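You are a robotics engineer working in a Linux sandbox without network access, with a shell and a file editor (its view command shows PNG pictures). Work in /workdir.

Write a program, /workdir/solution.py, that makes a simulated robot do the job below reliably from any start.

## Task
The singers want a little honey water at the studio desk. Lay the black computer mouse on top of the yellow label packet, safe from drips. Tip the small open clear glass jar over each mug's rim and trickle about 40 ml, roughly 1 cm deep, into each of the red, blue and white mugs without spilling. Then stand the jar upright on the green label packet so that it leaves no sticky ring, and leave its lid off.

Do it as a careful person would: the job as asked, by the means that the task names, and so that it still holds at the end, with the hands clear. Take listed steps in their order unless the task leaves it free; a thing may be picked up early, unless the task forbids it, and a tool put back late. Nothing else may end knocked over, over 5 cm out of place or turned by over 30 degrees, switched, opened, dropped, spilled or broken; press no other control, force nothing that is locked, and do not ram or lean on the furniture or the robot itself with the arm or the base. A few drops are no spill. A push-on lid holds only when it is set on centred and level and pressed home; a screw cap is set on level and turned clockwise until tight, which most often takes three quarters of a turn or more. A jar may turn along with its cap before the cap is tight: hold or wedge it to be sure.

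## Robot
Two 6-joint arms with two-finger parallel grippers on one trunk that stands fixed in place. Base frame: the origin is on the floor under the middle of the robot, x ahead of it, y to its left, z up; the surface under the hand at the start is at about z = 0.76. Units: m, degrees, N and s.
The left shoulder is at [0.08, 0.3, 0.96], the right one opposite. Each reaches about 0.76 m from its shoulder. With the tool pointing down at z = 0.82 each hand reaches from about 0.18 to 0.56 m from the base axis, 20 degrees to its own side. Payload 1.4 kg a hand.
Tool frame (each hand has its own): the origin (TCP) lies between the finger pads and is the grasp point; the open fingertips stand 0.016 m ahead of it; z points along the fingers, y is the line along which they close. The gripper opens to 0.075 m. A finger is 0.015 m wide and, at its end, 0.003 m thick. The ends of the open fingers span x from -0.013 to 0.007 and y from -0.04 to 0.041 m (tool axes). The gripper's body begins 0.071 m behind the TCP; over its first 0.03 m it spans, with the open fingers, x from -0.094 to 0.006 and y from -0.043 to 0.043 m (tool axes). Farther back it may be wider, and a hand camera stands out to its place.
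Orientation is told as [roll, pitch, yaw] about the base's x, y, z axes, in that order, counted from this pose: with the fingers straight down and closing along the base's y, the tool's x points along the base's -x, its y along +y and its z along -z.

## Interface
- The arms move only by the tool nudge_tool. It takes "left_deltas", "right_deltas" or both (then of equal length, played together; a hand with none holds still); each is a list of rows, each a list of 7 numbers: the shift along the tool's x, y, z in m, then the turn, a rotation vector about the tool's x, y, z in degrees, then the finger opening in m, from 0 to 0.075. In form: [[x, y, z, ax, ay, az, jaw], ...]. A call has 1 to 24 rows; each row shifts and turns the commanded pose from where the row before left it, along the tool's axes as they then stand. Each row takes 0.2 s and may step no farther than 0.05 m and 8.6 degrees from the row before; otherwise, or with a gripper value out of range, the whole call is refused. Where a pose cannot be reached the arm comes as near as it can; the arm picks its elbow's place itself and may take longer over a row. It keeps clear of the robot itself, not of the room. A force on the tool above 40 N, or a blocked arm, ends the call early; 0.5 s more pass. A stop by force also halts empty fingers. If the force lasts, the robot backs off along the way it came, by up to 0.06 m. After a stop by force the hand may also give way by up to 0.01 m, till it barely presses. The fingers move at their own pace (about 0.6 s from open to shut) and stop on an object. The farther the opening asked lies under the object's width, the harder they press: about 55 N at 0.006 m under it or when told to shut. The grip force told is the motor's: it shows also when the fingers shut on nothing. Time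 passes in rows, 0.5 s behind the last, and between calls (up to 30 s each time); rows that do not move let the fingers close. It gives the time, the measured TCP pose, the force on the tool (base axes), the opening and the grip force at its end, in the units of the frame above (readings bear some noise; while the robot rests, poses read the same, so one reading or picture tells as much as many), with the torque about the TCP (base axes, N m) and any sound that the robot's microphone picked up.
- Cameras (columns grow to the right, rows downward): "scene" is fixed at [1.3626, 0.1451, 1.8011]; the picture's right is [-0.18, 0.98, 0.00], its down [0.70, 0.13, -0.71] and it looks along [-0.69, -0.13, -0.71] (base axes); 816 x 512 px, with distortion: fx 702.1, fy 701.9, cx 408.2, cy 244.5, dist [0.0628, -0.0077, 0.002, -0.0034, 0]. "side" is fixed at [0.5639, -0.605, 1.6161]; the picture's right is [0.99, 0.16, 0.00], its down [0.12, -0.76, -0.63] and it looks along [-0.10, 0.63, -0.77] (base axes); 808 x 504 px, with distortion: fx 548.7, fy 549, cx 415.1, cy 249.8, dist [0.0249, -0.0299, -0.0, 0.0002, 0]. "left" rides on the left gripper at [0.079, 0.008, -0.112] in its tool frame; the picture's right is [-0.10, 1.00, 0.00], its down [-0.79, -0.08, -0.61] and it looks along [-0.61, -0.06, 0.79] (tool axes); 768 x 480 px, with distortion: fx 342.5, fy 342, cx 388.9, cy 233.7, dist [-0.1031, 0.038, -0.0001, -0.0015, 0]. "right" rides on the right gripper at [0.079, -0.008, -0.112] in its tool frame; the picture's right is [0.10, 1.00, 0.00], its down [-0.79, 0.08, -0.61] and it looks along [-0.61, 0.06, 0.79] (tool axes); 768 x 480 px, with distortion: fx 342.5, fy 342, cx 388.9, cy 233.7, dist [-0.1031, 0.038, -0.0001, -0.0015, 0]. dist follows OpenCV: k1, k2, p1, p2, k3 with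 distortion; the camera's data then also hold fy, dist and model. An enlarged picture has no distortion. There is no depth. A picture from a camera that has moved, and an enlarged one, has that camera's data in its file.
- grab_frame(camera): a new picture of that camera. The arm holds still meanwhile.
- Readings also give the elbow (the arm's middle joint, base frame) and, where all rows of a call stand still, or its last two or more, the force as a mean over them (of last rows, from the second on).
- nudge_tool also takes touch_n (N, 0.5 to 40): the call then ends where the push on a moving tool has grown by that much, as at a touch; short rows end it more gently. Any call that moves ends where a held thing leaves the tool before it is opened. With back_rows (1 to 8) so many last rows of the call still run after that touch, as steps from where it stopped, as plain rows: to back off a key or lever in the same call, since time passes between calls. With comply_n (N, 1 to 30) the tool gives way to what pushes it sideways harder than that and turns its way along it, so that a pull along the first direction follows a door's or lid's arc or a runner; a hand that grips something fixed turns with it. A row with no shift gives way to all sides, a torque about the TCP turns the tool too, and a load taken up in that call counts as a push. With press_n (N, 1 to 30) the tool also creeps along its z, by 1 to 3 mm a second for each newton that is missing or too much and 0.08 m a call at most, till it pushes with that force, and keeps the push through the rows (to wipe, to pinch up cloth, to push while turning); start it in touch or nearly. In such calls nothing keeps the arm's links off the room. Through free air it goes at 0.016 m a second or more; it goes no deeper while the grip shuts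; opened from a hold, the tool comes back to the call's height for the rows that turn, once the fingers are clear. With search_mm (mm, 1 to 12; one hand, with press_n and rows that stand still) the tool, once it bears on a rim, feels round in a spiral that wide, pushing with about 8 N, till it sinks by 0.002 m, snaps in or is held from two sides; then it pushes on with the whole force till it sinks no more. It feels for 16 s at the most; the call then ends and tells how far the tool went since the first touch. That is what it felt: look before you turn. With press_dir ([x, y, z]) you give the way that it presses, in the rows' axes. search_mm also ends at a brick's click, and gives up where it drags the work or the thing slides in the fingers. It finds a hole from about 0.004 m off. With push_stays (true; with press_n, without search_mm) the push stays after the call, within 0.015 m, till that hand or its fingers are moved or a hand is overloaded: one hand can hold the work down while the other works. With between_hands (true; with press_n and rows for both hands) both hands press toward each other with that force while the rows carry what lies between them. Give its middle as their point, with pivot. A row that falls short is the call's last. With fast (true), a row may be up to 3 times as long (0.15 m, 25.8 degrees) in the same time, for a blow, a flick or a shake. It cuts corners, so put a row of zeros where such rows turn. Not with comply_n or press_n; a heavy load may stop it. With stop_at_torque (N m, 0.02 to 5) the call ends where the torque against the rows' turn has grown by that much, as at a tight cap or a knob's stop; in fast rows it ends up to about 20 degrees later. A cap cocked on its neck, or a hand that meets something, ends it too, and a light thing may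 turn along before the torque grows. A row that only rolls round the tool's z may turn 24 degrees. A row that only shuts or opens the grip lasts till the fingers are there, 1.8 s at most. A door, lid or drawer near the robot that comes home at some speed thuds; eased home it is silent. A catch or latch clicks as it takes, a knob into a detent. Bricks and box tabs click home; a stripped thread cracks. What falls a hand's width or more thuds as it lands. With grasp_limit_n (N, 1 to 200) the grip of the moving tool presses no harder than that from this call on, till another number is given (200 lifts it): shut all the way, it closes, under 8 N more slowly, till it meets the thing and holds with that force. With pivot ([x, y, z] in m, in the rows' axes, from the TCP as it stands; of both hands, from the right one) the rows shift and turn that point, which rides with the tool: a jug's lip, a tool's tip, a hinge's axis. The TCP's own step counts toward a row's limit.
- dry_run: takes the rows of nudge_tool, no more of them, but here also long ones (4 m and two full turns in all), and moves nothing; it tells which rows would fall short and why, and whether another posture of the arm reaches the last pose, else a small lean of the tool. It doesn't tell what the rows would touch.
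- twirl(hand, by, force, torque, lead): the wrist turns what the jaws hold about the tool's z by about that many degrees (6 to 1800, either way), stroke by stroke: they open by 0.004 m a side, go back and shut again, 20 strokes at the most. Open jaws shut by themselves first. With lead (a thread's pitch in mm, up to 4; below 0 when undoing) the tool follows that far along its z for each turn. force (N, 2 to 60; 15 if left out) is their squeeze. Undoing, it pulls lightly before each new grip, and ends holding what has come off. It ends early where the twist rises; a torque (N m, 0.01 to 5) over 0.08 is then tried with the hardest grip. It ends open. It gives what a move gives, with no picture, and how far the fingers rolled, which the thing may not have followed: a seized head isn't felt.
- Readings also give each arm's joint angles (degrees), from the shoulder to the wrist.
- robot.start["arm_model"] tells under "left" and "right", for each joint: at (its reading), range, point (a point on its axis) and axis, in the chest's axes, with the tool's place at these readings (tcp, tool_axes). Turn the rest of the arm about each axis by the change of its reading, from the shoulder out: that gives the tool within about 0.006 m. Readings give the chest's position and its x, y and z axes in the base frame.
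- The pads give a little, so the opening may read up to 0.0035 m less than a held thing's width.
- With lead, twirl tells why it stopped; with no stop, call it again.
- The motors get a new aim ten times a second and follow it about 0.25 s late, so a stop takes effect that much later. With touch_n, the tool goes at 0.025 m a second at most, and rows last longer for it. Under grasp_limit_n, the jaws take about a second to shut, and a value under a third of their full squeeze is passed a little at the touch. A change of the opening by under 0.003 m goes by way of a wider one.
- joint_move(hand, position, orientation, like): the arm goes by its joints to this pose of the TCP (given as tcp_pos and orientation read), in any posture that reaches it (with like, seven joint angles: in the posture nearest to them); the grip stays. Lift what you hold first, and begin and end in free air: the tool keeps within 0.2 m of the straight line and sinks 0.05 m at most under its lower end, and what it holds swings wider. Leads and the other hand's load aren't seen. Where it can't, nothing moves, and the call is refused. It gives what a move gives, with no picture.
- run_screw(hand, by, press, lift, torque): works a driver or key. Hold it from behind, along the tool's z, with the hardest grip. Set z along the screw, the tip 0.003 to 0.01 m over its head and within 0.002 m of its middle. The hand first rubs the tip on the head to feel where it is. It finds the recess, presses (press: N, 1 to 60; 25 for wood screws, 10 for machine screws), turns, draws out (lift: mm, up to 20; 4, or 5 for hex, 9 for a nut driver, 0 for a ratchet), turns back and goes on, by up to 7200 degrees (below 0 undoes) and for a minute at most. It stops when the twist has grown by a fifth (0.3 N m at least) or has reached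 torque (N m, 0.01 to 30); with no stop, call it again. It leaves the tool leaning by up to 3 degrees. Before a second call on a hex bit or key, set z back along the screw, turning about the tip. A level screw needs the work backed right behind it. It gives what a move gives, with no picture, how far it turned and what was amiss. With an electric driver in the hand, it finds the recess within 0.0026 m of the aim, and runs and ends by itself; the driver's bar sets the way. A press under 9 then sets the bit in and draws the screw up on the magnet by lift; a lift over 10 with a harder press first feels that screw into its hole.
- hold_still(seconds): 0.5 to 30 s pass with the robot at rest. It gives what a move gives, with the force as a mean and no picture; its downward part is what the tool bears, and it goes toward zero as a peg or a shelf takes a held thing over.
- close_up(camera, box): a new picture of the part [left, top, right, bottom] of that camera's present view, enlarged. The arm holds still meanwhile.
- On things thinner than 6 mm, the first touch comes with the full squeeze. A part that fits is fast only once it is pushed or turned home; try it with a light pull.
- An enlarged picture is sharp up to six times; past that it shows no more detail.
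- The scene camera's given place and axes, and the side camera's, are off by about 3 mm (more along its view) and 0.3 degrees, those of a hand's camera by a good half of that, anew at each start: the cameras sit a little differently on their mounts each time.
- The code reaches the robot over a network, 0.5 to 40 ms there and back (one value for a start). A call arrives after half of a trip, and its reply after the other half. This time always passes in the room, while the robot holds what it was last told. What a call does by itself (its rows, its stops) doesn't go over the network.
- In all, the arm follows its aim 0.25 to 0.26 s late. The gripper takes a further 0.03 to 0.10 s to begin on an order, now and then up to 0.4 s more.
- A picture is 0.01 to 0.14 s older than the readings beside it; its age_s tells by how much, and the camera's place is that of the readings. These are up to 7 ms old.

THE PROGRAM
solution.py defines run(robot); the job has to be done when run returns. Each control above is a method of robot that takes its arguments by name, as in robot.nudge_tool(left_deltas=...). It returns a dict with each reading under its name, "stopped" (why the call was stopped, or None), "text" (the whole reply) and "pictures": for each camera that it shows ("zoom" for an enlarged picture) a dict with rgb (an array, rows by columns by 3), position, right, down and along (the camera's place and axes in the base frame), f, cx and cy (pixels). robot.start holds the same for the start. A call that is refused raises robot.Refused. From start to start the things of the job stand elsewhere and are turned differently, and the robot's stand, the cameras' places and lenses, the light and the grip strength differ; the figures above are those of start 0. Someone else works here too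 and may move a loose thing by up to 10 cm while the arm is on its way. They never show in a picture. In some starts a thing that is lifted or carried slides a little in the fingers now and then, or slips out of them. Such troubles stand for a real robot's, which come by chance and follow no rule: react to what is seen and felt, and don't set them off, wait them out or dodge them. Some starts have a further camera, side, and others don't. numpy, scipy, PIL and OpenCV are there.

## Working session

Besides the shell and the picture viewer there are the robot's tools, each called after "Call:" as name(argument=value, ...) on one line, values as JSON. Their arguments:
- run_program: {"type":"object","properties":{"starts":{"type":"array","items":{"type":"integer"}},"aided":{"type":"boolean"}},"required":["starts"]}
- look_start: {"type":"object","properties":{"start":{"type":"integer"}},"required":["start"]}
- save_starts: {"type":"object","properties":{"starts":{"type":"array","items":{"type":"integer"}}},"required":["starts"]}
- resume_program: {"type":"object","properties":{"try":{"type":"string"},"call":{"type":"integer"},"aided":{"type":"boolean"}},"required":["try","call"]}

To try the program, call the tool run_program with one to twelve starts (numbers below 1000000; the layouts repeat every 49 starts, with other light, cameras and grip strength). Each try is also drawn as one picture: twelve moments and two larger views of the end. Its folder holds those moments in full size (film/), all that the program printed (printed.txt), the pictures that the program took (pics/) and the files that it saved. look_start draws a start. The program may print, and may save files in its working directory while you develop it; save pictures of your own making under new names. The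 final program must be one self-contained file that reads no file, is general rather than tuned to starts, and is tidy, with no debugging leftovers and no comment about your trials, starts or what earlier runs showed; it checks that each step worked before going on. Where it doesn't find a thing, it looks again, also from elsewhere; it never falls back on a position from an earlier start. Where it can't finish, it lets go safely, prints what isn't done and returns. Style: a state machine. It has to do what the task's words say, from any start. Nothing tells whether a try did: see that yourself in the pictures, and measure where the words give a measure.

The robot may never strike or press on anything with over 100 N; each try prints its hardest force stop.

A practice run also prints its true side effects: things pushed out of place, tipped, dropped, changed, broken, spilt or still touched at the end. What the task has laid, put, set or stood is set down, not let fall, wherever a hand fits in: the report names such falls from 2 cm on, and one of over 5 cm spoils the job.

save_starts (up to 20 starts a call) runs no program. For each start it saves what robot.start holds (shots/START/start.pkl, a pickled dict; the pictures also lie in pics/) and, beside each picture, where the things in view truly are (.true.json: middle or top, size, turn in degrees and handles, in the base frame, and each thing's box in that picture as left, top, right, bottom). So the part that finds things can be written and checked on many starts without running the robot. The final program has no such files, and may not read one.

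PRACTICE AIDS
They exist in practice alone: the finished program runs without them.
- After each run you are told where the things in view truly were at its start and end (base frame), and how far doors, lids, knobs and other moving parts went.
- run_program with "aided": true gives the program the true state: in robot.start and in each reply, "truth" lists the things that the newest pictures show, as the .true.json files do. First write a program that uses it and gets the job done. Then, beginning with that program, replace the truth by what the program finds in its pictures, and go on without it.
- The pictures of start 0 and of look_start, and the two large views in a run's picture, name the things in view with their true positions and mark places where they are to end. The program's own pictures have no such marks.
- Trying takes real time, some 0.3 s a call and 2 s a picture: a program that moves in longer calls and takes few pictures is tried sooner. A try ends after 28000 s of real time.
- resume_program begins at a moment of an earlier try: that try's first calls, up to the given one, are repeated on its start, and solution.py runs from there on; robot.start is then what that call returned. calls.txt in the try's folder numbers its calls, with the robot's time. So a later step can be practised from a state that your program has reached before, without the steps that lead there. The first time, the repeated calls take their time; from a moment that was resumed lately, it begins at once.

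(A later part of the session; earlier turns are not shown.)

Call:
run_program(starts=[48,1021,1027,1020,1025,995,988,983,1004,1011,992,1000])

```text
start 48: the program ran to its end; ended at 212 s after 153 calls; force stops 0; side effects: none; picture: runs/028_start48/film.png
truly, at the start (base frame, m): computer mouse middle [0.583, 0.302, 0.777], turned -113.0 degrees; label packet middle [0.381, 0.015, 0.77], turned 94.0 degrees; honey jar middle [0.552, 0.032, 0.808], turned -170.0 degrees; mug middle [0.677, 0.055, 0.807], turned 82.0 degrees; mug middle [0.722, -0.127, 0.807], turned -61.0 degrees; mug middle [0.43, -0.19, 0.807], turned 101.0 degrees; label packet middle [0.59, -0.06, 0.77], turned 0.0 degrees; enter key middle [0.526, 0.444, 0.779], slid to -0.0 (shut 0.0, open 0.002); lid middle [0.65, -0.35, 0.767], turned -90.0 degrees; space key middle [0.493, 0.591, 0.779], slid to -0.0 (shut 0.0, open 0.002); computer keyboard middle [0.535, 0.58, 0.772], turned -90.0 degrees; keyboard d five key middle [0.754, 0.337, 0.8], turned to -0.0 degrees (shut 0.0, open 2.0); keyboard g five key middle [0.754, 0.262, 0.8], turned to -0.0 degrees (shut 0.0, open 2.0); keyboard a five key middle [0.754, 0.237, 0.8], turned to -0.0 degrees (shut 0.0, open 2.0); keyboard e five key middle [0.763, 0.31, 0.8], turned to -0.0 degrees (shut 0.0, open 2.0); keyboard f five key middle [0.763, 0.289, 0.8], turned to -0.0 degrees (shut 0.0, open 2.0)
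truly, at the end (base frame, m): computer mouse middle [0.381, 0.015, 0.797], turned -175.0 degrees; label packet middle [0.38, 0.015, 0.77], turned 95.0 degrees; honey jar middle [0.589, -0.059, 0.828], turned -166.0 degrees; mug middle [0.677, 0.055, 0.807], turned 82.0 degrees; mug middle [0.722, -0.127, 0.807], turned -60.0 degrees; mug middle [0.43, -0.19, 0.807], turned 101.0 degrees; label packet middle [0.59, -0.06, 0.77], turned 0.0 degrees; space key middle [0.493, 0.591, 0.779], slid to -0.0 (shut 0.0, open 0.002); computer keyboard middle [0.535, 0.58, 0.772], turned -90.0 degrees; enter key middle [0.526, 0.444, 0.779], slid to -0.0 (shut 0.0, open 0.002)
truly, parts that move: enter key slides from 0 (shut) to 2 (open) mm: -0 at the start, -0 to -0 on the way, -0 at the end; space key slides from 0 (shut) to 2 (open) mm: -0 at the start, -0 to -0 on the way, -0 at the end; keyboard d five key turns from 0 (shut) to 2 (open) degrees: -0 at the start, -0 to -0 on the way, -0 at the end; keyboard g five key turns from 0 (shut) to 2 (open) degrees: -0 at the start, -0 to -0 on the way, -0 at the end; keyboard a five key turns from 0 (shut) to 2 (open) degrees: -0 at the start, -0 to -0 on the way, -0 at the end; keyboard e five key turns from 0 (shut) to 2 (open) degrees: -0 at the start, -0 to -0 on the way, -0 at the end; keyboard f five key turns from 0 (shut) to 2 (open) degrees: -0 at the start, -0 to -0 on the way, -0 at the end; keyboard c five key turns from 0 (shut) to 2 (open) degrees: -0 at the start, -0 to -0 on the way, -0 at the end
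The job is done.

start 1021: the program ran to its end; ended at 194 s after 146 calls; force stops 0; side effects: none; picture: runs/028_start1021/film.png
truly, at the start (base frame, m): computer mouse middle [0.257, 0.576, 0.777], turned 164.0 degrees; label packet middle [0.236, 0.328, 0.77], turned -150.0 degrees; honey jar middle [0.409, 0.407, 0.808], turned -2.0 degrees; mug middle [0.501, 0.531, 0.807], turned 35.0 degrees; mug middle [0.622, 0.328, 0.807], turned 38.0 degrees; mug middle [0.544, 0.089, 0.807], turned 60.0 degrees; label packet middle [0.495, 0.339, 0.77], turned 45.0 degrees; enter key middle [0.093, 0.65, 0.779], slid to -0.0 (shut 0.0, open 0.002); keyboard d five key middle [0.33, 0.736, 0.8], turned to -0.0 degrees (shut 0.0, open 2.0); keyboard a four key middle [0.277, 0.789, 0.8], turned to -0.0 degrees (shut 0.0, open 2.0); keyboard c five key middle [0.317, 0.761, 0.8], turned to -0.0 degrees (shut 0.0, open 2.0); keyboard b four key middle [0.302, 0.776, 0.8], turned to -0.0 degrees (shut 0.0, open 2.0); keyboard g four key middle [0.26, 0.807, 0.8], turned to -0.0 degrees (shut 0.0, open 2.0); keyboard e five key middle [0.355, 0.723, 0.8], turned to -0.0 degrees (shut 0.0, open 2.0); keyboard f five key middle [0.37, 0.708, 0.8], turned to -0.0 degrees (shut 0.0, open 2.0); keyboard g five key middle [0.383, 0.683, 0.8], turned to -0.0 degrees (shut 0.0, open 2.0)
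truly, at the end (base frame, m): computer mouse middle [0.237, 0.33, 0.797], turned 125.0 degrees; label packet middle [0.236, 0.328, 0.77], turned -150.0 degrees; honey jar middle [0.497, 0.34, 0.828], turned 52.0 degrees; mug middle [0.501, 0.531, 0.807], turned 35.0 degrees; mug middle [0.622, 0.328, 0.807], turned 38.0 degrees; mug middle [0.544, 0.089, 0.807], turned 60.0 degrees; label packet middle [0.495, 0.339, 0.77], turned 45.0 degrees; keyboard g five key middle [0.383, 0.683, 0.8], turned to -0.0 degrees (shut 0.0, open 2.0); keyboard a five key middle [0.401, 0.666, 0.8], turned to -0.0 degrees (shut 0.0, open 2.0); keyboard f five key middle [0.37, 0.708, 0.8], turned to -0.0 degrees (shut 0.0, open 2.0); keyboard b five key middle [0.426, 0.652, 0.8], turned to -0.0 degrees (shut 0.0, open 2.0); keyboard e five key middle [0.355, 0.723, 0.8], turned to -0.0 degrees (shut 0.0, open 2.0); keyboard d five key middle [0.33, 0.736, 0.8], turned to -0.0 degrees (shut 0.0, open 2.0); keyboard c six key middle [0.446, 0.64, 0.8], turned to -0.0 degrees (shut 0.0, open 2.0); keyboard g sharp five key middle [0.42, 0.703, 0.808], turned to -0.0 degrees (shut 0.0, open 2.0); keyboard f sharp five key middle [0.403, 0.72, 0.808], turned to -0.0 degrees (shut 0.0, open 2.0)
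truly, parts that move: enter key slides from 0 (shut) to 2 (open) mm: -0 at the start, -0 to -0 on the way, -0 at the end; keyboard d five key turns from 0 (shut) to 2 (open) degrees: -0 at the start, -0 to -0 on the way, -0 at the end; keyboard a four key turns from 0 (shut) to 2 (open) degrees: -0 at the start, -0 to -0 on the way, -0 at the end; keyboard c five key turns from 0 (shut) to 2 (open) degrees: -0 at the start, -0 to -0 on the way, -0 at the end; keyboard b four key turns from 0 (shut) to 2 (open) degrees: -0 at the start, -0 to -0 on the way, -0 at the end; keyboard g four key turns from 0 (shut) to 2 (open) degrees: -0 at the start, -0 to -0 on the way, -0 at the end; keyboard e five key turns from 0 (shut) to 2 (open) degrees: -0 at the start, -0 to -0 on the way, -0 at the end; keyboard f five key turns from 0 (shut) to 2 (open) degrees: -0 at the start, -0 to -0 on the way, -0 at the end
The job is done.

start 1027: the program ran to its end; ended at 279 s after 198 calls; force stops 0; side effects: none; picture: runs/028_start1027/film.png
truly, at the start (base frame, m): computer mouse middle [0.505, 0.28, 0.777], turned -143.0 degrees; label packet middle [0.57, 0.106, 0.77], turned -64.0 degrees; honey jar middle [0.485, -0.102, 0.808], turned 46.0 degrees; mug middle [0.763, 0.024, 0.807], turned 78.0 degrees; mug middle [0.739, -0.178, 0.807], turned -38.0 degrees; mug middle [0.537, -0.256, 0.807], turned -36.0 degrees; label packet middle [0.603, -0.085, 0.77], turned 109.0 degrees; enter key middle [0.576, 0.444, 0.779], slid to -0.0 (shut 0.0, open 0.002); lid middle [0.7, -0.35, 0.767], turned -90.0 degrees; space key middle [0.543, 0.591, 0.779], slid to -0.0 (shut 0.0, open 0.002); computer keyboard middle [0.585, 0.58, 0.772],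 turned -90.0 degrees; desk writing board middle [0.658, -0.153, 0.679], slid to 0.0 (shut 0.0, open 0.32); keyboard g five key middle [0.804, 0.262, 0.8], turned to -0.0 degrees (shut 0.0, open 2.0); keyboard d five key middle [0.804, 0.337, 0.8], turned to -0.0 degrees (shut 0.0, open 2.0); keyboard a five key middle [0.804, 0.237, 0.8], turned to -0.0 degrees (shut 0.0, open 2.0); keyboard f five key middle [0.813, 0.289, 0.8], turned to -0.0 degrees (shut 0.0, open 2.0)
truly, at the end (base frame, m): computer mouse middle [0.57, 0.105, 0.797], turned -153.0 degrees; label packet middle [0.568, 0.105, 0.77], turned -64.0 degrees; honey jar middle [0.603, -0.083, 0.828], turned 6.0 degrees; mug middle [0.763, 0.024, 0.807], turned 78.0 degrees; mug middle [0.739, -0.178, 0.807], turned -38.0 degrees; mug middle [0.537, -0.256, 0.807], turned -36.0 degrees; label packet middle [0.603, -0.085, 0.77], turned 109.0 degrees; space key middle [0.543, 0.591, 0.779], slid to -0.0 (shut 0.0, open 0.002); computer keyboard middle [0.585, 0.58, 0.772], turned -90.0 degrees; enter key middle [0.576, 0.444, 0.779], slid to -0.0 (shut 0.0, open 0.002)
truly, parts that move: enter key slides from 0 (shut) to 2 (open) mm: -0 at the start, -0 to -0 on the way, -0 at the end; space key slides from 0 (shut) to 2 (open) mm: -0 at the start, -0 to -0 on the way, -0 at the end; desk writing board slides from 0 (shut) to 320 (open) mm: 0 at the start, 0 to 0 on the way, 0 at the end; keyboard g five key turns from 0 (shut) to 2 (open) degrees: -0 at the start, -0 to -0 on the way, -0 at the end; keyboard d five key turns from 0 (shut) to 2 (open) degrees: -0 at the start, -0 to -0 on the way, -0 at the end; keyboard a five key turns from 0 (shut) to 2 (open) degrees: -0 at the start, -0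 to -0 on the way, -0 at the end; keyboard f five key turns from 0 (shut) to 2 (open) degrees: -0 at the start, -0 to -0 on the way, -0 at the end; keyboard e five key turns from 0 (shut) to 2 (open) degrees: -0 at the start, -0 to -0 on the way, -0 at the end
The job is done.

start 1020: the program ran to its end; ended at 208 s after 147 calls; force stops 0; side effects: none; picture: runs/028_start1020/film.png
truly, at the start (base frame, m): computer mouse middle [0.62, 0.245, 0.777], turned -69.0 degrees; label packet middle [0.406, 0.064, 0.77], turned 178.0 degrees; honey jar middle [0.466, -0.186, 0.808], turned -31.0 degrees; mug middle [0.687, -0.014, 0.807], turned -37.0 degrees; mug middle [0.669, -0.178, 0.807], turned -140.0 degrees; mug middle [0.469, -0.351, 0.807], turned -158.0 degrees; label packet middle [0.527, -0.039, 0.77], turned -79.0 degrees; enter key middle [0.526, 0.394, 0.779], slid to -0.0 (shut 0.0, open 0.002); space key middle [0.493, 0.541, 0.779], slid to -0.0 (shut 0.0, open 0.002); computer keyboard middle [0.535, 0.53, 0.772], turned -90.0 degrees; lid middle [0.65, -0.4, 0.767], turned -90.0 degrees; keyboard d five key middle [0.754, 0.287, 0.8], turned to -0.0 degrees (shut 0.0, open 2.0); keyboard a four key middle [0.754, 0.362, 0.8], turned to -0.0 degrees (shut 0.0, open 2.0); keyboard c five key middle [0.763, 0.314, 0.8], turned to -0.0 degrees (shut 0.0, open 2.0); keyboard g four key middle [0.754, 0.387, 0.8], turned to -0.0 degrees (shut 0.0, open 2.0); keyboard b four key middle [0.763, 0.335, 0.8], turned to -0.0 degrees (shut 0.0, open 2.0)
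truly, at the end (base frame, m): computer mouse middle [0.405, 0.065, 0.797], turned -94.0 degrees; label packet middle [0.406, 0.066, 0.77], turned 177.0 degrees; honey jar middle [0.527, -0.039, 0.828], turned -60.0 degrees; mug middle [0.687, -0.014, 0.807], turned -37.0 degrees; mug middle [0.669, -0.178, 0.807], turned -140.0 degrees; mug middle [0.469, -0.351, 0.807], turned -158.0 degrees; label packet middle [0.527, -0.039, 0.77], turned -79.0 degrees; space key middle [0.493, 0.541, 0.779], slid to -0.0 (shut 0.0, open 0.002); computer keyboard middle [0.535, 0.53, 0.772], turned -90.0 degrees; enter key middle [0.526, 0.394, 0.779], slid to -0.0 (shut 0.0, open 0.002)
truly, parts that move: enter key slides from 0 (shut) to 2 (open) mm: -0 at the start, -0 to -0 on the way, -0 at the end; space key slides from 0 (shut) to 2 (open) mm: -0 at the start, -0 to -0 on the way, -0 at the end; keyboard d five key turns from 0 (shut) to 2 (open) degrees: -0 at the start, -0 to -0 on the way, -0 at the end; keyboard a four key turns from 0 (shut) to 2 (open) degrees: -0 at the start, -0 to -0 on the way, -0 at the end; keyboard c five key turns from 0 (shut) to 2 (open) degrees: -0 at the start, -0 to -0 on the way, -0 at the end; keyboard g four key turns from 0 (shut) to 2 (open) degrees: -0 at the start, -0 to -0 on the way, -0 at the end; keyboard b four key turns from 0 (shut) to 2 (open) degrees: -0 at the start, -0 to -0 on the way, -0 at the end; keyboard g five key turns from 0 (shut) to 2 (open) degrees: -0 at the start, -0 to -0 on the way, -0 at the end
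The job is done.

start 1025: the program ran to its end; ended at 287 s after 209 calls; force stops 0; side effects: none; picture: runs/028_start1025/film.png
truly, at the start (base frame, m): computer mouse middle [0.654, 0.354, 0.777], turned 46.0 degrees; label packet middle [0.485, 0.127, 0.77], turned -90.0 degrees; honey jar middle [0.503, -0.033, 0.808], turned -123.0 degrees; mug middle [0.765, 0.093, 0.807], turned 176.0 degrees; mug middle [0.74, -0.132, 0.807], turned 147.0 degrees; mug middle [0.508, -0.253, 0.807], turned 170.0 degrees; label packet middle [0.64, -0.01, 0.77], turned 0.0 degrees; enter key middle [0.576, 0.494, 0.779], slid to -0.0 (shut 0.0, open 0.002); lid middle [0.7, -0.3, 0.767], turned -90.0 degrees; space key middle [0.543, 0.641, 0.779], slid to -0.0 (shut 0.0, open 0.002); desk writing board middle [0.658, -0.103, 0.679], slid to 0.0 (shut 0.0, open 0.32); computer keyboard middle [0.585, 0.63, 0.772], turned -90.0 degrees; keyboard g five key middle [0.804, 0.312, 0.8], turned to -0.0 degrees (shut 0.0, open 2.0); keyboard a five key middle [0.804, 0.287, 0.8], turned to -0.0 degrees (shut 0.0, open 2.0); keyboard d five key middle [0.804, 0.387, 0.8], turned to -0.0 degrees (shut 0.0, open 2.0); keyboard f five key middle [0.813, 0.339, 0.8], turned to -0.0 degrees (shut 0.0, open 2.0)
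truly, at the end (base frame, m): computer mouse middle [0.487, 0.129, 0.797], turned -5.0 degrees; label packet middle [0.485, 0.127, 0.77], turned -90.0 degrees; honey jar middle [0.642, -0.008, 0.828], turned -123.0 degrees; mug middle [0.765, 0.093, 0.807], turned 176.0 degrees; mug middle [0.74, -0.132, 0.807], turned 147.0 degrees; mug middle [0.508, -0.253, 0.807], turned 170.0 degrees; label packet middle [0.64, -0.01, 0.77], turned 0.0 degrees; space key middle [0.543, 0.641, 0.779], slid to -0.0 (shut 0.0, open 0.002); enter key middle [0.576, 0.494, 0.779], slid to -0.0 (shut 0.0, open 0.002); computer keyboard middle [0.585, 0.63, 0.772], turned -90.0 degrees
truly, parts that move: enter key slides from 0 (shut) to 2 (open) mm: -0 at the start, -0 to -0 on the way, -0 at the end; space key slides from 0 (shut) to 2 (open) mm: -0 at the start, -0 to -0 on the way, -0 at the end; desk writing board slides from 0 (shut) to 320 (open) mm: 0 at the start, 0 to 0 on the way, 0 at the end; keyboard g five key turns from 0 (shut) to 2 (open) degrees: -0 at the start, -0 to -0 on the way, -0 at the end; keyboard a five key turns from 0 (shut) to 2 (open) degrees: -0 at the start, -0 to -0 on the way, -0 at the end; keyboard d five key turns from 0 (shut) to 2 (open) degrees: -0 at the start, -0 to -0 on the way, -0 at the end; keyboard f five key turns from 0 (shut) to 2 (open) degrees: -0 at the start, -0 to -0 on the way, -0 at the end; keyboard e five key turns from 0 (shut) to 2 (open) degrees: -0 at the start, -0 to -0 on the way, -0 at the end
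The job is done.

start 995: the program ran to its end; ended at 227 s after 161 calls; force stops 0; side effects: none; picture: runs/028_start995/film.png
truly, at the start (base frame, m): computer mouse middle [0.617, 0.277, 0.777], turned 8.0 degrees; label packet middle [0.433, 0.05, 0.77], turned 99.0 degrees; honey jar middle [0.575, 0.003, 0.808], turned 140.0 degrees; mug middle [0.773, -0.047, 0.807], turned -67.0 degrees; mug middle [0.774, -0.271, 0.807], turned -4.0 degrees; mug middle [0.574, -0.389, 0.807], turned -70.0 degrees; label packet middle [0.597, -0.214, 0.77], turned -78.0 degrees; enter key middle [0.576, 0.394, 0.779], slid to -0.0 (shut 0.0, open 0.002); space key middle [0.543, 0.541, 0.779], slid to -0.0 (shut 0.0, open 0.002); computer keyboard middle [0.585, 0.53, 0.772], turned -90.0 degrees; lid middle [0.7, -0.4, 0.767], turned -90.0 degrees; desk writing board middle [0.658, -0.203, 0.679], slid to 0.0 (shut 0.0, open 0.32); keyboard d five key middle [0.804, 0.287, 0.8], turned to -0.0 degrees (shut 0.0, open 2.0); keyboard a four key middle [0.804, 0.362, 0.8], turned to -0.0 degrees (shut 0.0, open 2.0); keyboard c five key middle [0.813, 0.314, 0.8], turned to -0.0 degrees (shut 0.0, open 2.0); keyboard g four key middle [0.804, 0.387, 0.8], turned to -0.0 degrees (shut 0.0, open 2.0)
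truly, at the end (base frame, m): computer mouse middle [0.43, 0.052, 0.797], turned 5.0 degrees; label packet middle [0.43, 0.048, 0.77], turned 99.0 degrees; honey jar middle [0.599, -0.212, 0.828], turned 62.0 degrees; mug middle [0.773, -0.047, 0.807], turned -67.0 degrees; mug middle [0.774, -0.271, 0.807], turned -4.0 degrees; mug middle [0.574, -0.389, 0.807], turned -70.0 degrees; label packet middle [0.597, -0.214, 0.77], turned -78.0 degrees; space key middle [0.543, 0.541, 0.779], slid to -0.0 (shut 0.0, open 0.002); computer keyboard middle [0.585, 0.53, 0.772], turned -90.0 degrees; enter key middle [0.576, 0.394, 0.779], slid to -0.0 (shut 0.0, open 0.002)
truly, parts that move: enter key slides from 0 (shut) to 2 (open) mm: -0 at the start, -0 to -0 on the way, -0 at the end; space key slides from 0 (shut) to 2 (open) mm: -0 at the start, -0 to -0 on the way, -0 at the end; desk writing board slides from 0 (shut) to 320 (open) mm: 0 at the start, 0 to 0 on the way, 0 at the end; keyboard d five key turns from 0 (shut) to 2 (open) degrees: -0 at the start, -0 to -0 on the way, -0 at the end; keyboard a four key turns from 0 (shut) to 2 (open) degrees: -0 at the start, -0 to -0 on the way, -0 at the end; keyboard c five key turns from 0 (shut) to 2 (open) degrees: -0 at the start, -0 to -0 on the way, -0 at the end; keyboard g four key turns from 0 (shut) to 2 (open) degrees: -0 at the start, -0 to -0 on the way, -0 at the end; keyboard b four key turns from 0 (shut) to 2 (open) degrees: -0 at the start, -0 to -0 on the way, -0 at the end
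The job is done.

start 988: the program ran to its end; ended at 498 s after 543 calls; force stops 0; side effects: honey jar tipped; spilled 136 ml or g; something was spilt; picture: runs/028_start988/film.png
truly, at the start (base frame, m): computer mouse middle [0.587, 0.245, 0.777], turned 4.0 degrees; label packet middle [0.382, 0.079, 0.77], turned -16.0 degrees; honey jar middle [0.361, -0.05, 0.808], turned -33.0 degrees; mug middle [0.634, 0.067, 0.807], turned -170.0 degrees; mug middle [0.62, -0.215, 0.807], turned 154.0 degrees; mug middle [0.442, -0.216, 0.807], turned -145.0 degrees; label packet middle [0.562, -0.06, 0.77], turned 132.0 degrees; enter key middle [0.476, 0.444, 0.779], slid to -0.0 (shut 0.0, open 0.002); lid middle [0.6, -0.35, 0.767], turned -90.0 degrees; space key middle [0.443, 0.591, 0.779], slid to -0.0 (shut 0.0, open 0.002); computer keyboard middle [0.485, 0.58, 0.772], turned -90.0 degrees; keyboard d five key middle [0.704, 0.337, 0.8], turned to -0.0 degrees (shut 0.0, open 2.0); keyboard g five key middle [0.704, 0.262, 0.8], turned to -0.0 degrees (shut 0.0, open 2.0); keyboard a five key middle [0.704, 0.237, 0.8], turned to -0.0 degrees (shut 0.0, open 2.0); keyboard e five key middle [0.713, 0.31, 0.8], turned to -0.0 degrees (shut 0.0, open 2.0); keyboard f five key middle [0.713, 0.289, 0.8], turned to -0.0 degrees (shut 0.0, open 2.0)
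truly, at the end (base frame, m): computer mouse middle [0.385, 0.075, 0.797], turned 65.0 degrees; label packet middle [0.382, 0.073, 0.77], turned -15.0 degrees; honey jar middle [0.316, 0.012, 0.795], turned 39.0 degrees; mug middle [0.634, 0.067, 0.807], turned -170.0 degrees; mug middle [0.62, -0.215, 0.807], turned 154.0 degrees; mug middle [0.442, -0.216, 0.807], turned -145.0 degrees; label packet middle [0.562, -0.06, 0.77], turned 132.0 degrees; space key middle [0.443, 0.591, 0.779], slid to -0.0 (shut 0.0, open 0.002); lid middle [0.6, -0.35, 0.767], turned -90.0 degrees; computer keyboard middle [0.485, 0.58, 0.772], turned -90.0 degrees; enter key middle [0.476, 0.444, 0.779], slid to -0.0 (shut 0.0, open 0.002)
truly, parts that move: enter key slides from 0 (shut) to 2 (open) mm: -0 at the start, -0 to -0 on the way, -0 at the end; space key slides from 0 (shut) to 2 (open) mm: -0 at the start, -0 to -0 on the way, -0 at the end; keyboard d five key turns from 0 (shut) to 2 (open) degrees: -0 at the start, -0 to -0 on the way, -0 at the end; keyboard g five key turns from 0 (shut) to 2 (open) degrees: -0 at the start, -0 to -0 on the way, -0 at the end; keyboard a five key turns from 0 (shut) to 2 (open) degrees: -0 at the start, -0 to -0 on the way, -0 at the end; keyboard e five key turns from 0 (shut) to 2 (open) degrees: -0 at the start, -0 to -0 on the way, -0 at the end; keyboard f five key turns from 0 (shut) to 2 (open) degrees: -0 at the start, -0 to -0 on the way, -0 at the end; keyboard b five key turns from 0 (shut) to 2 (open) degrees: -0 at the start, -0 to -0 on the way, -0 at the end
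TAKE: stopped in row 17 (right hand): the held thing left the tool; the commanded pose is now the measured one
TAKE: not where it was: jar
TAKE: not where it was: jar
TAKE: not where it was: jar
TAKE: not where it was: jar
TAKE: not where it was: jar
TAKE: not where it was: jar
TAKE: not where it was: jar
TAKE: not where it was: jar
TAKE: not where it was: jar
Not done: the jar is not on the green packet; the red mug lacks its portion; the blue mug lacks its portion; the white mug lacks its portion

start 983: the program ran to its end; ended at 264 s after 195 calls; force stops 0; side effects: none; picture: runs/028_start983/film.png
truly, at the start (base frame, m): computer mouse middle [0.467, 0.198, 0.777], turned -170.0 degrees; label packet middle [0.412, 0.057, 0.77], turned -177.0 degrees; honey jar middle [0.42, -0.043, 0.808], turned 12.0 degrees; mug middle [0.621, 0.054, 0.807], turned -80.0 degrees; mug middle [0.712, -0.193, 0.807], turned -95.0 degrees; mug middle [0.449, -0.207, 0.807], turned 5.0 degrees; label packet middle [0.612, -0.074, 0.77], turned 9.0 degrees; enter key middle [0.526, 0.444, 0.779], slid to -0.0 (shut 0.0, open 0.002); lid middle [0.65, -0.35, 0.767], turned -90.0 degrees; space key middle [0.493, 0.591, 0.779], slid to -0.0 (shut 0.0, open 0.002); computer keyboard middle [0.535, 0.58, 0.772], turned -90.0 degrees; keyboard d five key middle [0.754, 0.337, 0.8], turned to -0.0 degrees (shut 0.0, open 2.0); keyboard g five key middle [0.754, 0.262, 0.8], turned to -0.0 degrees (shut 0.0, open 2.0); keyboard a five key middle [0.754, 0.237, 0.8], turned to -0.0 degrees (shut 0.0, open 2.0); keyboard e five key middle [0.763, 0.31, 0.8], turned to -0.0 degrees (shut 0.0, open 2.0); keyboard f five key middle [0.763, 0.289, 0.8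], turned to -0.0 degrees (shut 0.0, open 2.0)
truly, at the end (base frame, m): computer mouse middle [0.413, 0.057, 0.797], turned -88.0 degrees; label packet middle [0.412, 0.059, 0.77], turned -177.0 degrees; honey jar middle [0.611, -0.075, 0.828], turned 59.0 degrees; mug middle [0.621, 0.054, 0.807], turned -80.0 degrees; mug middle [0.712, -0.193, 0.807], turned -95.0 degrees; mug middle [0.449, -0.207, 0.807], turned 5.0 degrees; label packet middle [0.612, -0.074, 0.77], turned 9.0 degrees; space key middle [0.493, 0.591, 0.779], slid to -0.0 (shut 0.0, open 0.002); enter key middle [0.526, 0.444, 0.779], slid to -0.0 (shut 0.0, open 0.002); computer keyboard middle [0.535, 0.58, 0.772], turned -90.0 degrees
truly, parts that move: enter key slides from 0 (shut) to 2 (open) mm: -0 at the start, -0 to -0 on the way, -0 at the end; space key slides from 0 (shut) to 2 (open) mm: -0 at the start, -0 to -0 on the way, -0 at the end; keyboard d five key turns from 0 (shut) to 2 (open) degrees: -0 at the start, -0 to -0 on the way, -0 at the end; keyboard g five key turns from 0 (shut) to 2 (open) degrees: -0 at the start, -0 to -0 on the way, -0 at the end; keyboard a five key turns from 0 (shut) to 2 (open) degrees: -0 at the start, -0 to -0 on the way, -0 at the end; keyboard e five key turns from 0 (shut) to 2 (open) degrees: -0 at the start, -0 to -0 on the way, -0 at the end; keyboard f five key turns from 0 (shut) to 2 (open) degrees: -0 at the start, -0 to -0 on the way, -0 at the end; keyboard b five key turns from 0 (shut) to 2 (open) degrees: -0 at the start, -0 to -0 on the way, -0 at the end
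TAKE: stopped in row 12 (right hand): the held thing left the tool; the commanded pose is now the measured one
The job is done.

start 1004: the program ran to its end; ended at 216 s after 152 calls; force stops 0; side effects: none; picture: runs/028_start1004/film.png
truly, at the start (base frame, m): computer mouse middle [0.409, 0.152, 0.777], turned 0.0 degrees; label packet middle [0.412, 0.036, 0.77], turned -174.0 degrees; honey jar middle [0.461, -0.146, 0.808], turned -36.0 degrees; mug middle [0.551, 0.066, 0.807], turned 87.0 degrees; mug middle [0.696, -0.239, 0.807], turned 46.0 degrees; mug middle [0.48, -0.301, 0.807], turned -172.0 degrees; label packet middle [0.697, -0.071, 0.77], turned 35.0 degrees; enter key middle [0.526, 0.394, 0.779], slid to -0.0 (shut 0.0, open 0.002); space key middle [0.493, 0.541, 0.779], slid to -0.0 (shut 0.0, open 0.002); computer keyboard middle [0.535, 0.53, 0.772], turned -90.0 degrees; lid middle [0.65, -0.4, 0.767], turned -90.0 degrees; keyboard d five key middle [0.754, 0.287, 0.8], turned to -0.0 degrees (shut 0.0, open 2.0); keyboard a four key middle [0.754, 0.362, 0.8], turned to -0.0 degrees (shut 0.0, open 2.0); keyboard c five key middle [0.763, 0.314, 0.8], turned to -0.0 degrees (shut 0.0, open 2.0); keyboard g four key middle [0.754, 0.387, 0.8], turned to -0.0 degrees (shut 0.0, open 2.0); keyboard b four key middle [0.763, 0.335, 0.8], turned to -0.0 degrees (shut 0.0, open 2.0)
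truly, at the end (base frame, m): computer mouse middle [0.412, 0.034, 0.797], turned 96.0 degrees; label packet middle [0.412, 0.033, 0.77], turned -173.0 degrees; honey jar middle [0.699, -0.069, 0.828], turned -37.0 degrees; mug middle [0.551, 0.066, 0.807], turned 87.0 degrees; mug middle [0.696, -0.239, 0.807], turned 46.0 degrees; mug middle [0.48, -0.301, 0.807], turned -172.0 degrees; label packet middle [0.697, -0.071, 0.77], turned 35.0 degrees; space key middle [0.493, 0.541, 0.779], slid to -0.0 (shut 0.0, open 0.002); computer keyboard middle [0.535, 0.53, 0.772], turned -90.0 degrees; enter key middle [0.526, 0.394, 0.779], slid to -0.0 (shut 0.0, open 0.002)
truly, parts that move: enter key slides from 0 (shut) to 2 (open) mm: -0 at the start, -0 to -0 on the way, -0 at the end; space key slides from 0 (shut) to 2 (open) mm: -0 at the start, -0 to -0 on the way, -0 at the end; keyboard d five key turns from 0 (shut) to 2 (open) degrees: -0 at the start, -0 to -0 on the way, -0 at the end; keyboard a four key turns from 0 (shut) to 2 (open) degrees: -0 at the start, -0 to -0 on the way, -0 at the end; keyboard c five key turns from 0 (shut) to 2 (open) degrees: -0 at the start, -0 to -0 on the way, -0 at the end; keyboard g four key turns from 0 (shut) to 2 (open) degrees: -0 at the start, -0 to -0 on the way, -0 at the end; keyboard b four key turns from 0 (shut) to 2 (open) degrees: -0 at the start, -0 to -0 on the way, -0 at the end; keyboard a five key turns from 0 (shut) to 2 (open) degrees: -0 at the start, -0 to -0 on the way, -0 at the end
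The job is done.

start 1011: the program ran to its end; ended at 205 s after 151 calls; force stops 0; side effects: none; picture: runs/028_start1011/film.png
truly, at the start (base frame, m): computer mouse middle [0.574, 0.247, 0.777], turned 138.0 degrees; label packet middle [0.45, 0.029, 0.77], turned 12.0 degrees; honey jar middle [0.406, -0.16, 0.808], turned 92.0 degrees; mug middle [0.659, -0.011, 0.807], turned 12.0 degrees; mug middle [0.725, -0.157, 0.807], turned -77.0 degrees; mug middle [0.446, -0.368, 0.807], turned 140.0 degrees; label packet middle [0.614, -0.205, 0.77], turned -85.0 degrees; enter key middle [0.526, 0.394, 0.779], slid to -0.0 (shut 0.0, open 0.002); space key middle [0.493, 0.541, 0.779], slid to -0.0 (shut 0.0, open 0.002); lid middle [0.65, -0.4, 0.767], turned -90.0 degrees; computer keyboard middle [0.535, 0.53, 0.772], turned -90.0 degrees; keyboard d five key middle [0.754, 0.287, 0.8], turned to -0.0 degrees (shut 0.0, open 2.0); keyboard a four key middle [0.754, 0.362, 0.8], turned to -0.0 degrees (shut 0.0, open 2.0); keyboard c five key middle [0.763, 0.314, 0.8], turned to -0.0 degrees (shut 0.0, open 2.0); keyboard g five key middle [0.754, 0.212, 0.8], turned to -0.0 degrees (shut 0.0, open 2.0); keyboard e five key middle [0.763, 0.26, 0.8], turned to -0.0 degrees (shut 0.0, open 2.0)
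truly, at the end (base frame, m): computer mouse middle [0.451, 0.03, 0.797], turned 102.0 degrees; label packet middle [0.45, 0.029, 0.77], turned 12.0 degrees; honey jar middle [0.613, -0.204, 0.828], turned 6.0 degrees; mug middle [0.659, -0.011, 0.807], turned 12.0 degrees; mug middle [0.725, -0.157, 0.807], turned -77.0 degrees; mug middle [0.446, -0.368, 0.807], turned 140.0 degrees; label packet middle [0.614, -0.205, 0.77], turned -85.0 degrees; space key middle [0.493, 0.541, 0.779], slid to -0.0 (shut 0.0, open 0.002); computer keyboard middle [0.535, 0.53, 0.772], turned -90.0 degrees; enter key middle [0.526, 0.394, 0.779], slid to -0.0 (shut 0.0, open 0.002)
truly, parts that move: enter key slides from 0 (shut) to 2 (open) mm: -0 at the start, -0 to -0 on the way, -0 at the end; space key slides from 0 (shut) to 2 (open) mm: -0 at the start, -0 to -0 on the way, -0 at the end; keyboard d five key turns from 0 (shut) to 2 (open) degrees: -0 at the start, -0 to -0 on the way, -0 at the end; keyboard a four key turns from 0 (shut) to 2 (open) degrees: -0 at the start, -0 to -0 on the way, -0 at the end; keyboard c five key turns from 0 (shut) to 2 (open) degrees: -0 at the start, -0 to -0 on the way, -0 at the end; keyboard g five key turns from 0 (shut) to 2 (open) degrees: -0 at the start, -0 to -0 on the way, -0 at the end; keyboard e five key turns from 0 (shut) to 2 (open) degrees: -0 at the start, -0 to -0 on the way, -0 at the end; keyboard a five key turns from 0 (shut) to 2 (open) degrees: -0 at the start, -0 to -0 on the way, -0 at the end
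The job is done.

start 992: the program ran to its end; ended at 206 s after 159 calls; force stops 0; side effects: none; picture: runs/028_start992/film.png
truly, at the start (base frame, m): computer mouse middle [0.337, 0.532, 0.777], turned 19.0 degrees; label packet middle [0.289, 0.276, 0.77], turned 73.0 degrees; honey jar middle [0.396, 0.177, 0.808], turned -95.0 degrees; mug middle [0.489, 0.438, 0.807], turned 117.0 degrees; mug middle [0.612, 0.252, 0.807], turned 97.0 degrees; mug middle [0.533, 0.086, 0.807], turned 87.0 degrees; label packet middle [0.412, 0.346, 0.77], turned 131.0 degrees; enter key middle [0.093, 0.65, 0.779], slid to -0.0 (shut 0.0, open 0.002); keyboard d five key middle [0.33, 0.736, 0.8], turned to -0.0 degrees (shut 0.0, open 2.0); keyboard c five key middle [0.317, 0.761, 0.8], turned to -0.0 degrees (shut 0.0, open 2.0); keyboard a four key middle [0.277, 0.789, 0.8], turned to -0.0 degrees (shut 0.0, open 2.0); keyboard b four key middle [0.302, 0.776, 0.8], turned to -0.0 degrees (shut 0.0, open 2.0); keyboard e five key middle [0.355, 0.723, 0.8], turned to -0.0 degrees (shut 0.0, open 2.0); keyboard f five key middle [0.37, 0.708, 0.8], turned to -0.0 degrees (shut 0.0, open 2.0); keyboard g five key middle [0.383, 0.683, 0.8], turned to -0.0 degrees (shut 0.0, open 2.0); keyboard g four key middle [0.26, 0.807, 0.8], turned to -0.0 degrees (shut 0.0, open 2.0)
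truly, at the end (base frame, m): computer mouse middle [0.29, 0.279, 0.797], turned -17.0 degrees; label packet middle [0.289, 0.276, 0.77], turned 73.0 degrees; honey jar middle [0.412, 0.345, 0.828], turned -173.0 degrees; mug middle [0.489, 0.438, 0.807], turned 117.0 degrees; mug middle [0.612, 0.252, 0.807], turned 97.0 degrees; mug middle [0.533, 0.086, 0.807], turned 87.0 degrees; label packet middle [0.412, 0.346, 0.77], turned 131.0 degrees; keyboard a five key middle [0.401, 0.666, 0.8], turned to -0.0 degrees (shut 0.0, open 2.0); keyboard g five key middle [0.383, 0.683, 0.8], turned to -0.0 degrees (shut 0.0, open 2.0); keyboard b five key middle [0.426, 0.652, 0.8], turned to -0.0 degrees (shut 0.0, open 2.0); keyboard f five key middle [0.37, 0.708, 0.8], turned to -0.0 degrees (shut 0.0, open 2.0); keyboard e five key middle [0.355, 0.723, 0.8], turned to -0.0 degrees (shut 0.0, open 2.0); keyboard c six key middle [0.446, 0.64, 0.8], turned to -0.0 degrees (shut 0.0, open 2.0); keyboard d five key middle [0.33, 0.736, 0.8], turned to -0.0 degrees (shut 0.0, open 2.0); keyboard g sharp five key middle [0.42, 0.703, 0.808], turned to -0.0 degrees (shut 0.0, open 2.0); keyboard a sharp five key middle [0.438, 0.685, 0.808], turned to -0.0 degrees (shut 0.0, open 2.0)
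truly, parts that move: enter key slides from 0 (shut) to 2 (open) mm: -0 at the start, -0 to -0 on the way, -0 at the end; keyboard d five key turns from 0 (shut) to 2 (open) degrees: -0 at the start, -0 to -0 on the way, -0 at the end; keyboard c five key turns from 0 (shut) to 2 (open) degrees: -0 at the start, -0 to -0 on the way, -0 at the end; keyboard a four key turns from 0 (shut) to 2 (open) degrees: -0 at the start, -0 to -0 on the way, -0 at the end; keyboard b four key turns from 0 (shut) to 2 (open) degrees: -0 at the start, -0 to -0 on the way, -0 at the end; keyboard e five key turns from 0 (shut) to 2 (open) degrees: -0 at the start, -0 to -0 on the way, -0 at the end; keyboard f five key turns from 0 (shut) to 2 (open) degrees: -0 at the start, -0 to -0 on the way, -0 at the end; keyboard g five key turns from 0 (shut) to 2 (open) degrees: -0 at the start, -0 to -0 on the way, -0 at the end
The job is done.

start 1000: the program ran to its end; ended at 212 s after 150 calls; force stops 0; side effects: none; picture: runs/028_start1000/film.png
truly, at the start (base frame, m): computer mouse middle [0.52, 0.221, 0.777], turned -95.0 degrees; label packet middle [0.465, 0.033, 0.77], turned 47.0 degrees; honey jar middle [0.416, -0.111, 0.808], turned 72.0 degrees; mug middle [0.636, 0.021, 0.807], turned -174.0 degrees; mug middle [0.724, -0.201, 0.807], turned -93.0 degrees; mug middle [0.541, -0.373, 0.807], turned -168.0 degrees; label packet middle [0.602, -0.134, 0.77], turned -110.0 degrees; enter key middle [0.526, 0.394, 0.779], slid to -0.0 (shut 0.0, open 0.002); space key middle [0.493, 0.541, 0.779], slid to -0.0 (shut 0.0, open 0.002); lid middle [0.65, -0.4, 0.767], turned -90.0 degrees; computer keyboard middle [0.535, 0.53, 0.772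], turned -90.0 degrees; keyboard d five key middle [0.754, 0.287, 0.8], turned to -0.0 degrees (shut 0.0, open 2.0); keyboard a four key middle [0.754, 0.362, 0.8], turned to -0.0 degrees (shut 0.0, open 2.0); keyboard c five key middle [0.763, 0.314, 0.8], turned to -0.0 degrees (shut 0.0, open 2.0); keyboard g five key middle [0.754, 0.212, 0.8], turned to -0.0 degrees (shut 0.0, open 2.0); keyboard b four key middle [0.763, 0.335, 0.8], turned to -0.0 degrees (shut 0.0, open 2.0)
truly, at the end (base frame, m): computer mouse middle [0.464, 0.035, 0.797], turned -49.0 degrees; label packet middle [0.463, 0.037, 0.77], turned 47.0 degrees; honey jar middle [0.604, -0.134, 0.828], turned 12.0 degrees; mug middle [0.636, 0.021, 0.807], turned -174.0 degrees; mug middle [0.724, -0.201, 0.807], turned -93.0 degrees; mug middle [0.541, -0.373, 0.807], turned -168.0 degrees; label packet middle [0.602, -0.134, 0.77], turned -110.0 degrees; space key middle [0.493, 0.541, 0.779], slid to -0.0 (shut 0.0, open 0.002); computer keyboard middle [0.535, 0.53, 0.772], turned -90.0 degrees; enter key middle [0.526, 0.394, 0.779], slid to -0.0 (shut 0.0, open 0.002)
truly, parts that move: enter key slides from 0 (shut) to 2 (open) mm: -0 at the start, -0 to -0 on the way, -0 at the end; space key slides from 0 (shut) to 2 (open) mm: -0 at the start, -0 to -0 on the way, -0 at the end; keyboard d five key turns from 0 (shut) to 2 (open) degrees: -0 at the start, -0 to -0 on the way, -0 at the end; keyboard a four key turns from 0 (shut) to 2 (open) degrees: -0 at the start, -0 to -0 on the way, -0 at the end; keyboard c five key turns from 0 (shut) to 2 (open) degrees: -0 at the start, -0 to -0 on the way, -0 at the end; keyboard g five key turns from 0 (shut) to 2 (open) degrees: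 -0 at the start, -0 to -0 on the way, -0 at the end; keyboard b four key turns from 0 (shut) to 2 (open) degrees: -0 at the start, -0 to -0 on the way, -0 at the end; keyboard a five key turns from 0 (shut) to 2 (open) degrees: -0 at the start, -0 to -0 on the way, -0 at the end
The job is done.
```

View /workdir/runs/028_start988/film.png

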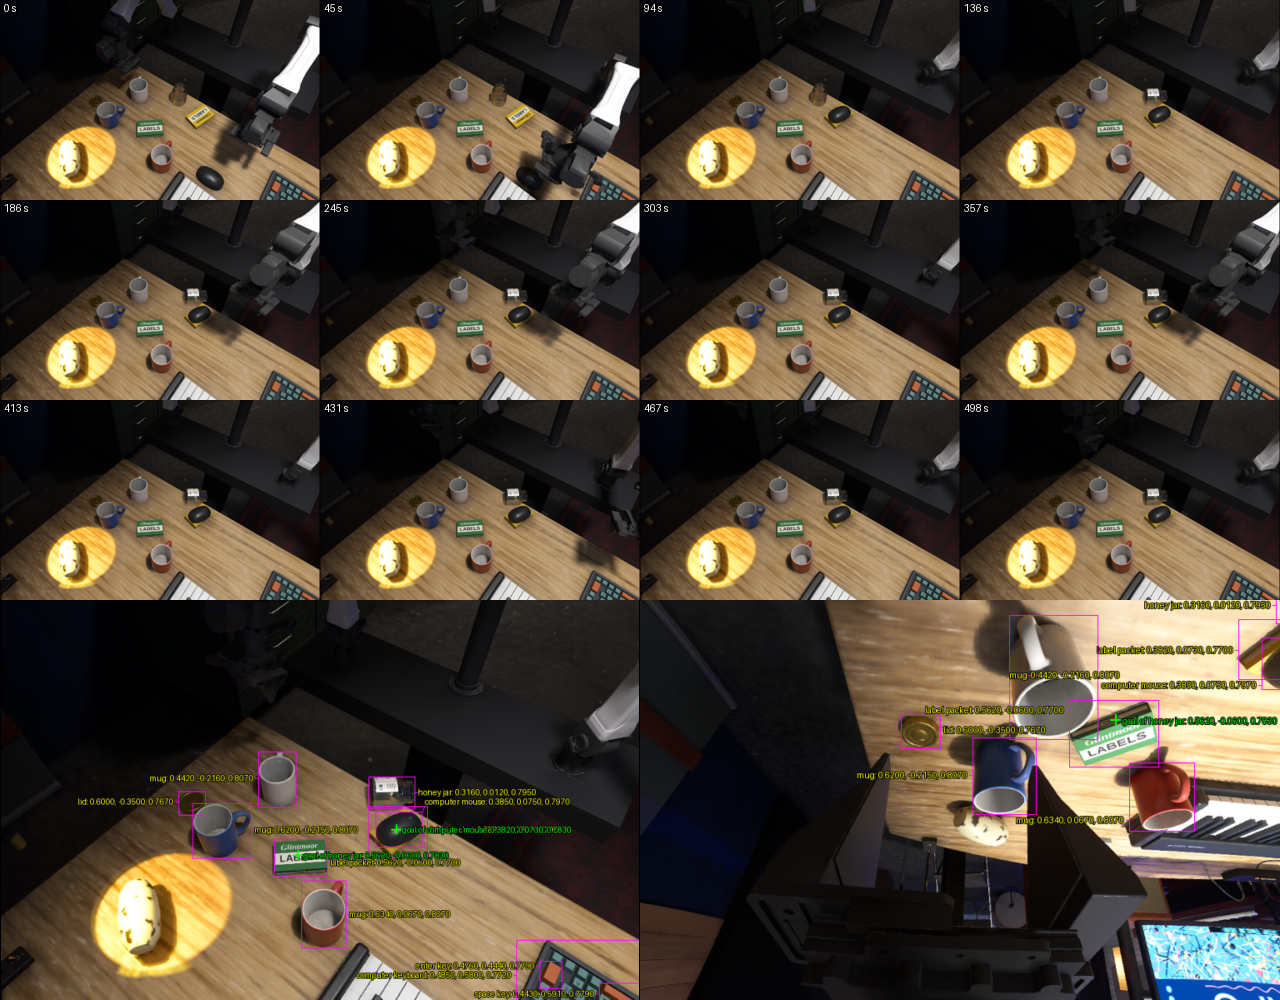

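```bash
cd /workdir && grep -n "left the tool" runs/028_start988/calls.txt | cut -c1-300; sed -n 55,100p runs/028_start988/calls.txt | cut -c1-170; grep -l "left the tool" runs/*/printed.txt | while read f; do echo $f $(grep "left the" $f | cut -c1-60); done
```

```text
55 93.5 s close_up
56 93.7 s grab_frame
57 93.7 s grab_frame
58 98.8 s nudge_tool
59 104.2 s nudge_tool
60 105.1 s nudge_tool
61 105.1 s grab_frame
62 106.3 s grab_frame
63 109.1 s nudge_tool
64 109.2 s grab_frame
65 111.3 s nudge_tool
66 111.3 s grab_frame
67 113.8 s nudge_tool
68 113.8 s grab_frame
69 115.9 s nudge_tool
70 115.9 s grab_frame
71 117.9 s nudge_tool
72 117.9 s grab_frame
73 119.9 s nudge_tool
74 120.0 s grab_frame
75 122.0 s nudge_tool
76 123.3 s nudge_tool
77 127.6 s nudge_tool
78 129.3 s nudge_tool
79 130.7 s nudge_tool
80 136.0 s nudge_tool
81 136.8 s nudge_tool
82 136.8 s grab_frame
83 138.2 s nudge_tool
84 138.2 s grab_frame
85 138.3 s close_up
86 138.5 s grab_frame
87 139.3 s close_up
88 139.5 s close_up
89 139.7 s close_up
90 139.9 s grab_frame
91 139.9 s grab_frame
92 144.9 s nudge_tool
93 148.6 s nudge_tool
94 148.6 s grab_frame
95 149.3 s close_up
96 149.5 s close_up
97 151.0 s nudge_tool
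98 154.9 s nudge_tool
99 154.9 s grab_frame
100 156.3 s nudge_tool
runs/008_start245/printed.txt 70 r 107.9 err [-21.1 -27.2 10.8] dq [ 39.9 60.3 -86.2 20
runs/011_start0/printed.txt SET_DOWN: stopped in row 6 (right hand): the held thing left
runs/012_start15/printed.txt SET_DOWN: stopped in row 8 (right hand): the held thing left
runs/012_start17/printed.txt TAKE: stopped in row 9 (left hand): the held thing left the
runs/012_start22/printed.txt TAKE: stopped in row 10 (left hand): the held thing left the TAKE: stopped in row 14 (left hand): the held thing left the TAKE: stopped in row 17 (left hand): the held thing left the
runs/012_start35/printed.txt TAKE: stopped in row 9 (left hand): the held thing left the
runs/013_start22/printed.txt 13 114.0 [0.5463, 0.1148, 0.9506] 0.0 40.9 [-0.5, 0.7, -0.2]
runs/016_start4/printed.txt TAKE: stopped in row 8 (right hand): the held thing left the
runs/017_start14/printed.txt TAKE: stopped in row 12 (left hand): the held thing left the
runs/018_start8/printed.txt TAKE: stopped in row 13 (left hand): the held thing left the TAKE: stopped in row 17 (right hand): the held thing left th
runs/022_start14/printed.txt TAKE: stopped in row 13 (right hand): the held thing left th
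runs/022_start22/printed.txt TAKE: stopped in row 14 (left hand): the held thing left the
runs/023_start39/printed.txt TAKE: stopped in row 8 (left hand): the held thing left the
runs/023_start46/printed.txt TAKE: stopped in row 12 (left hand): the held thing left the
runs/027_start27/printed.txt TAKE: stopped in row 13 (left hand): the held thing left the TAKE: stopped in row 12 (right hand): the held thing left th
runs/028_start983/printed.txt TAKE: stopped in row 12 (right hand): the held thing left th
runs/028_start988/printed.txt TAKE: stopped in row 17 (right hand): the held thing left th
```

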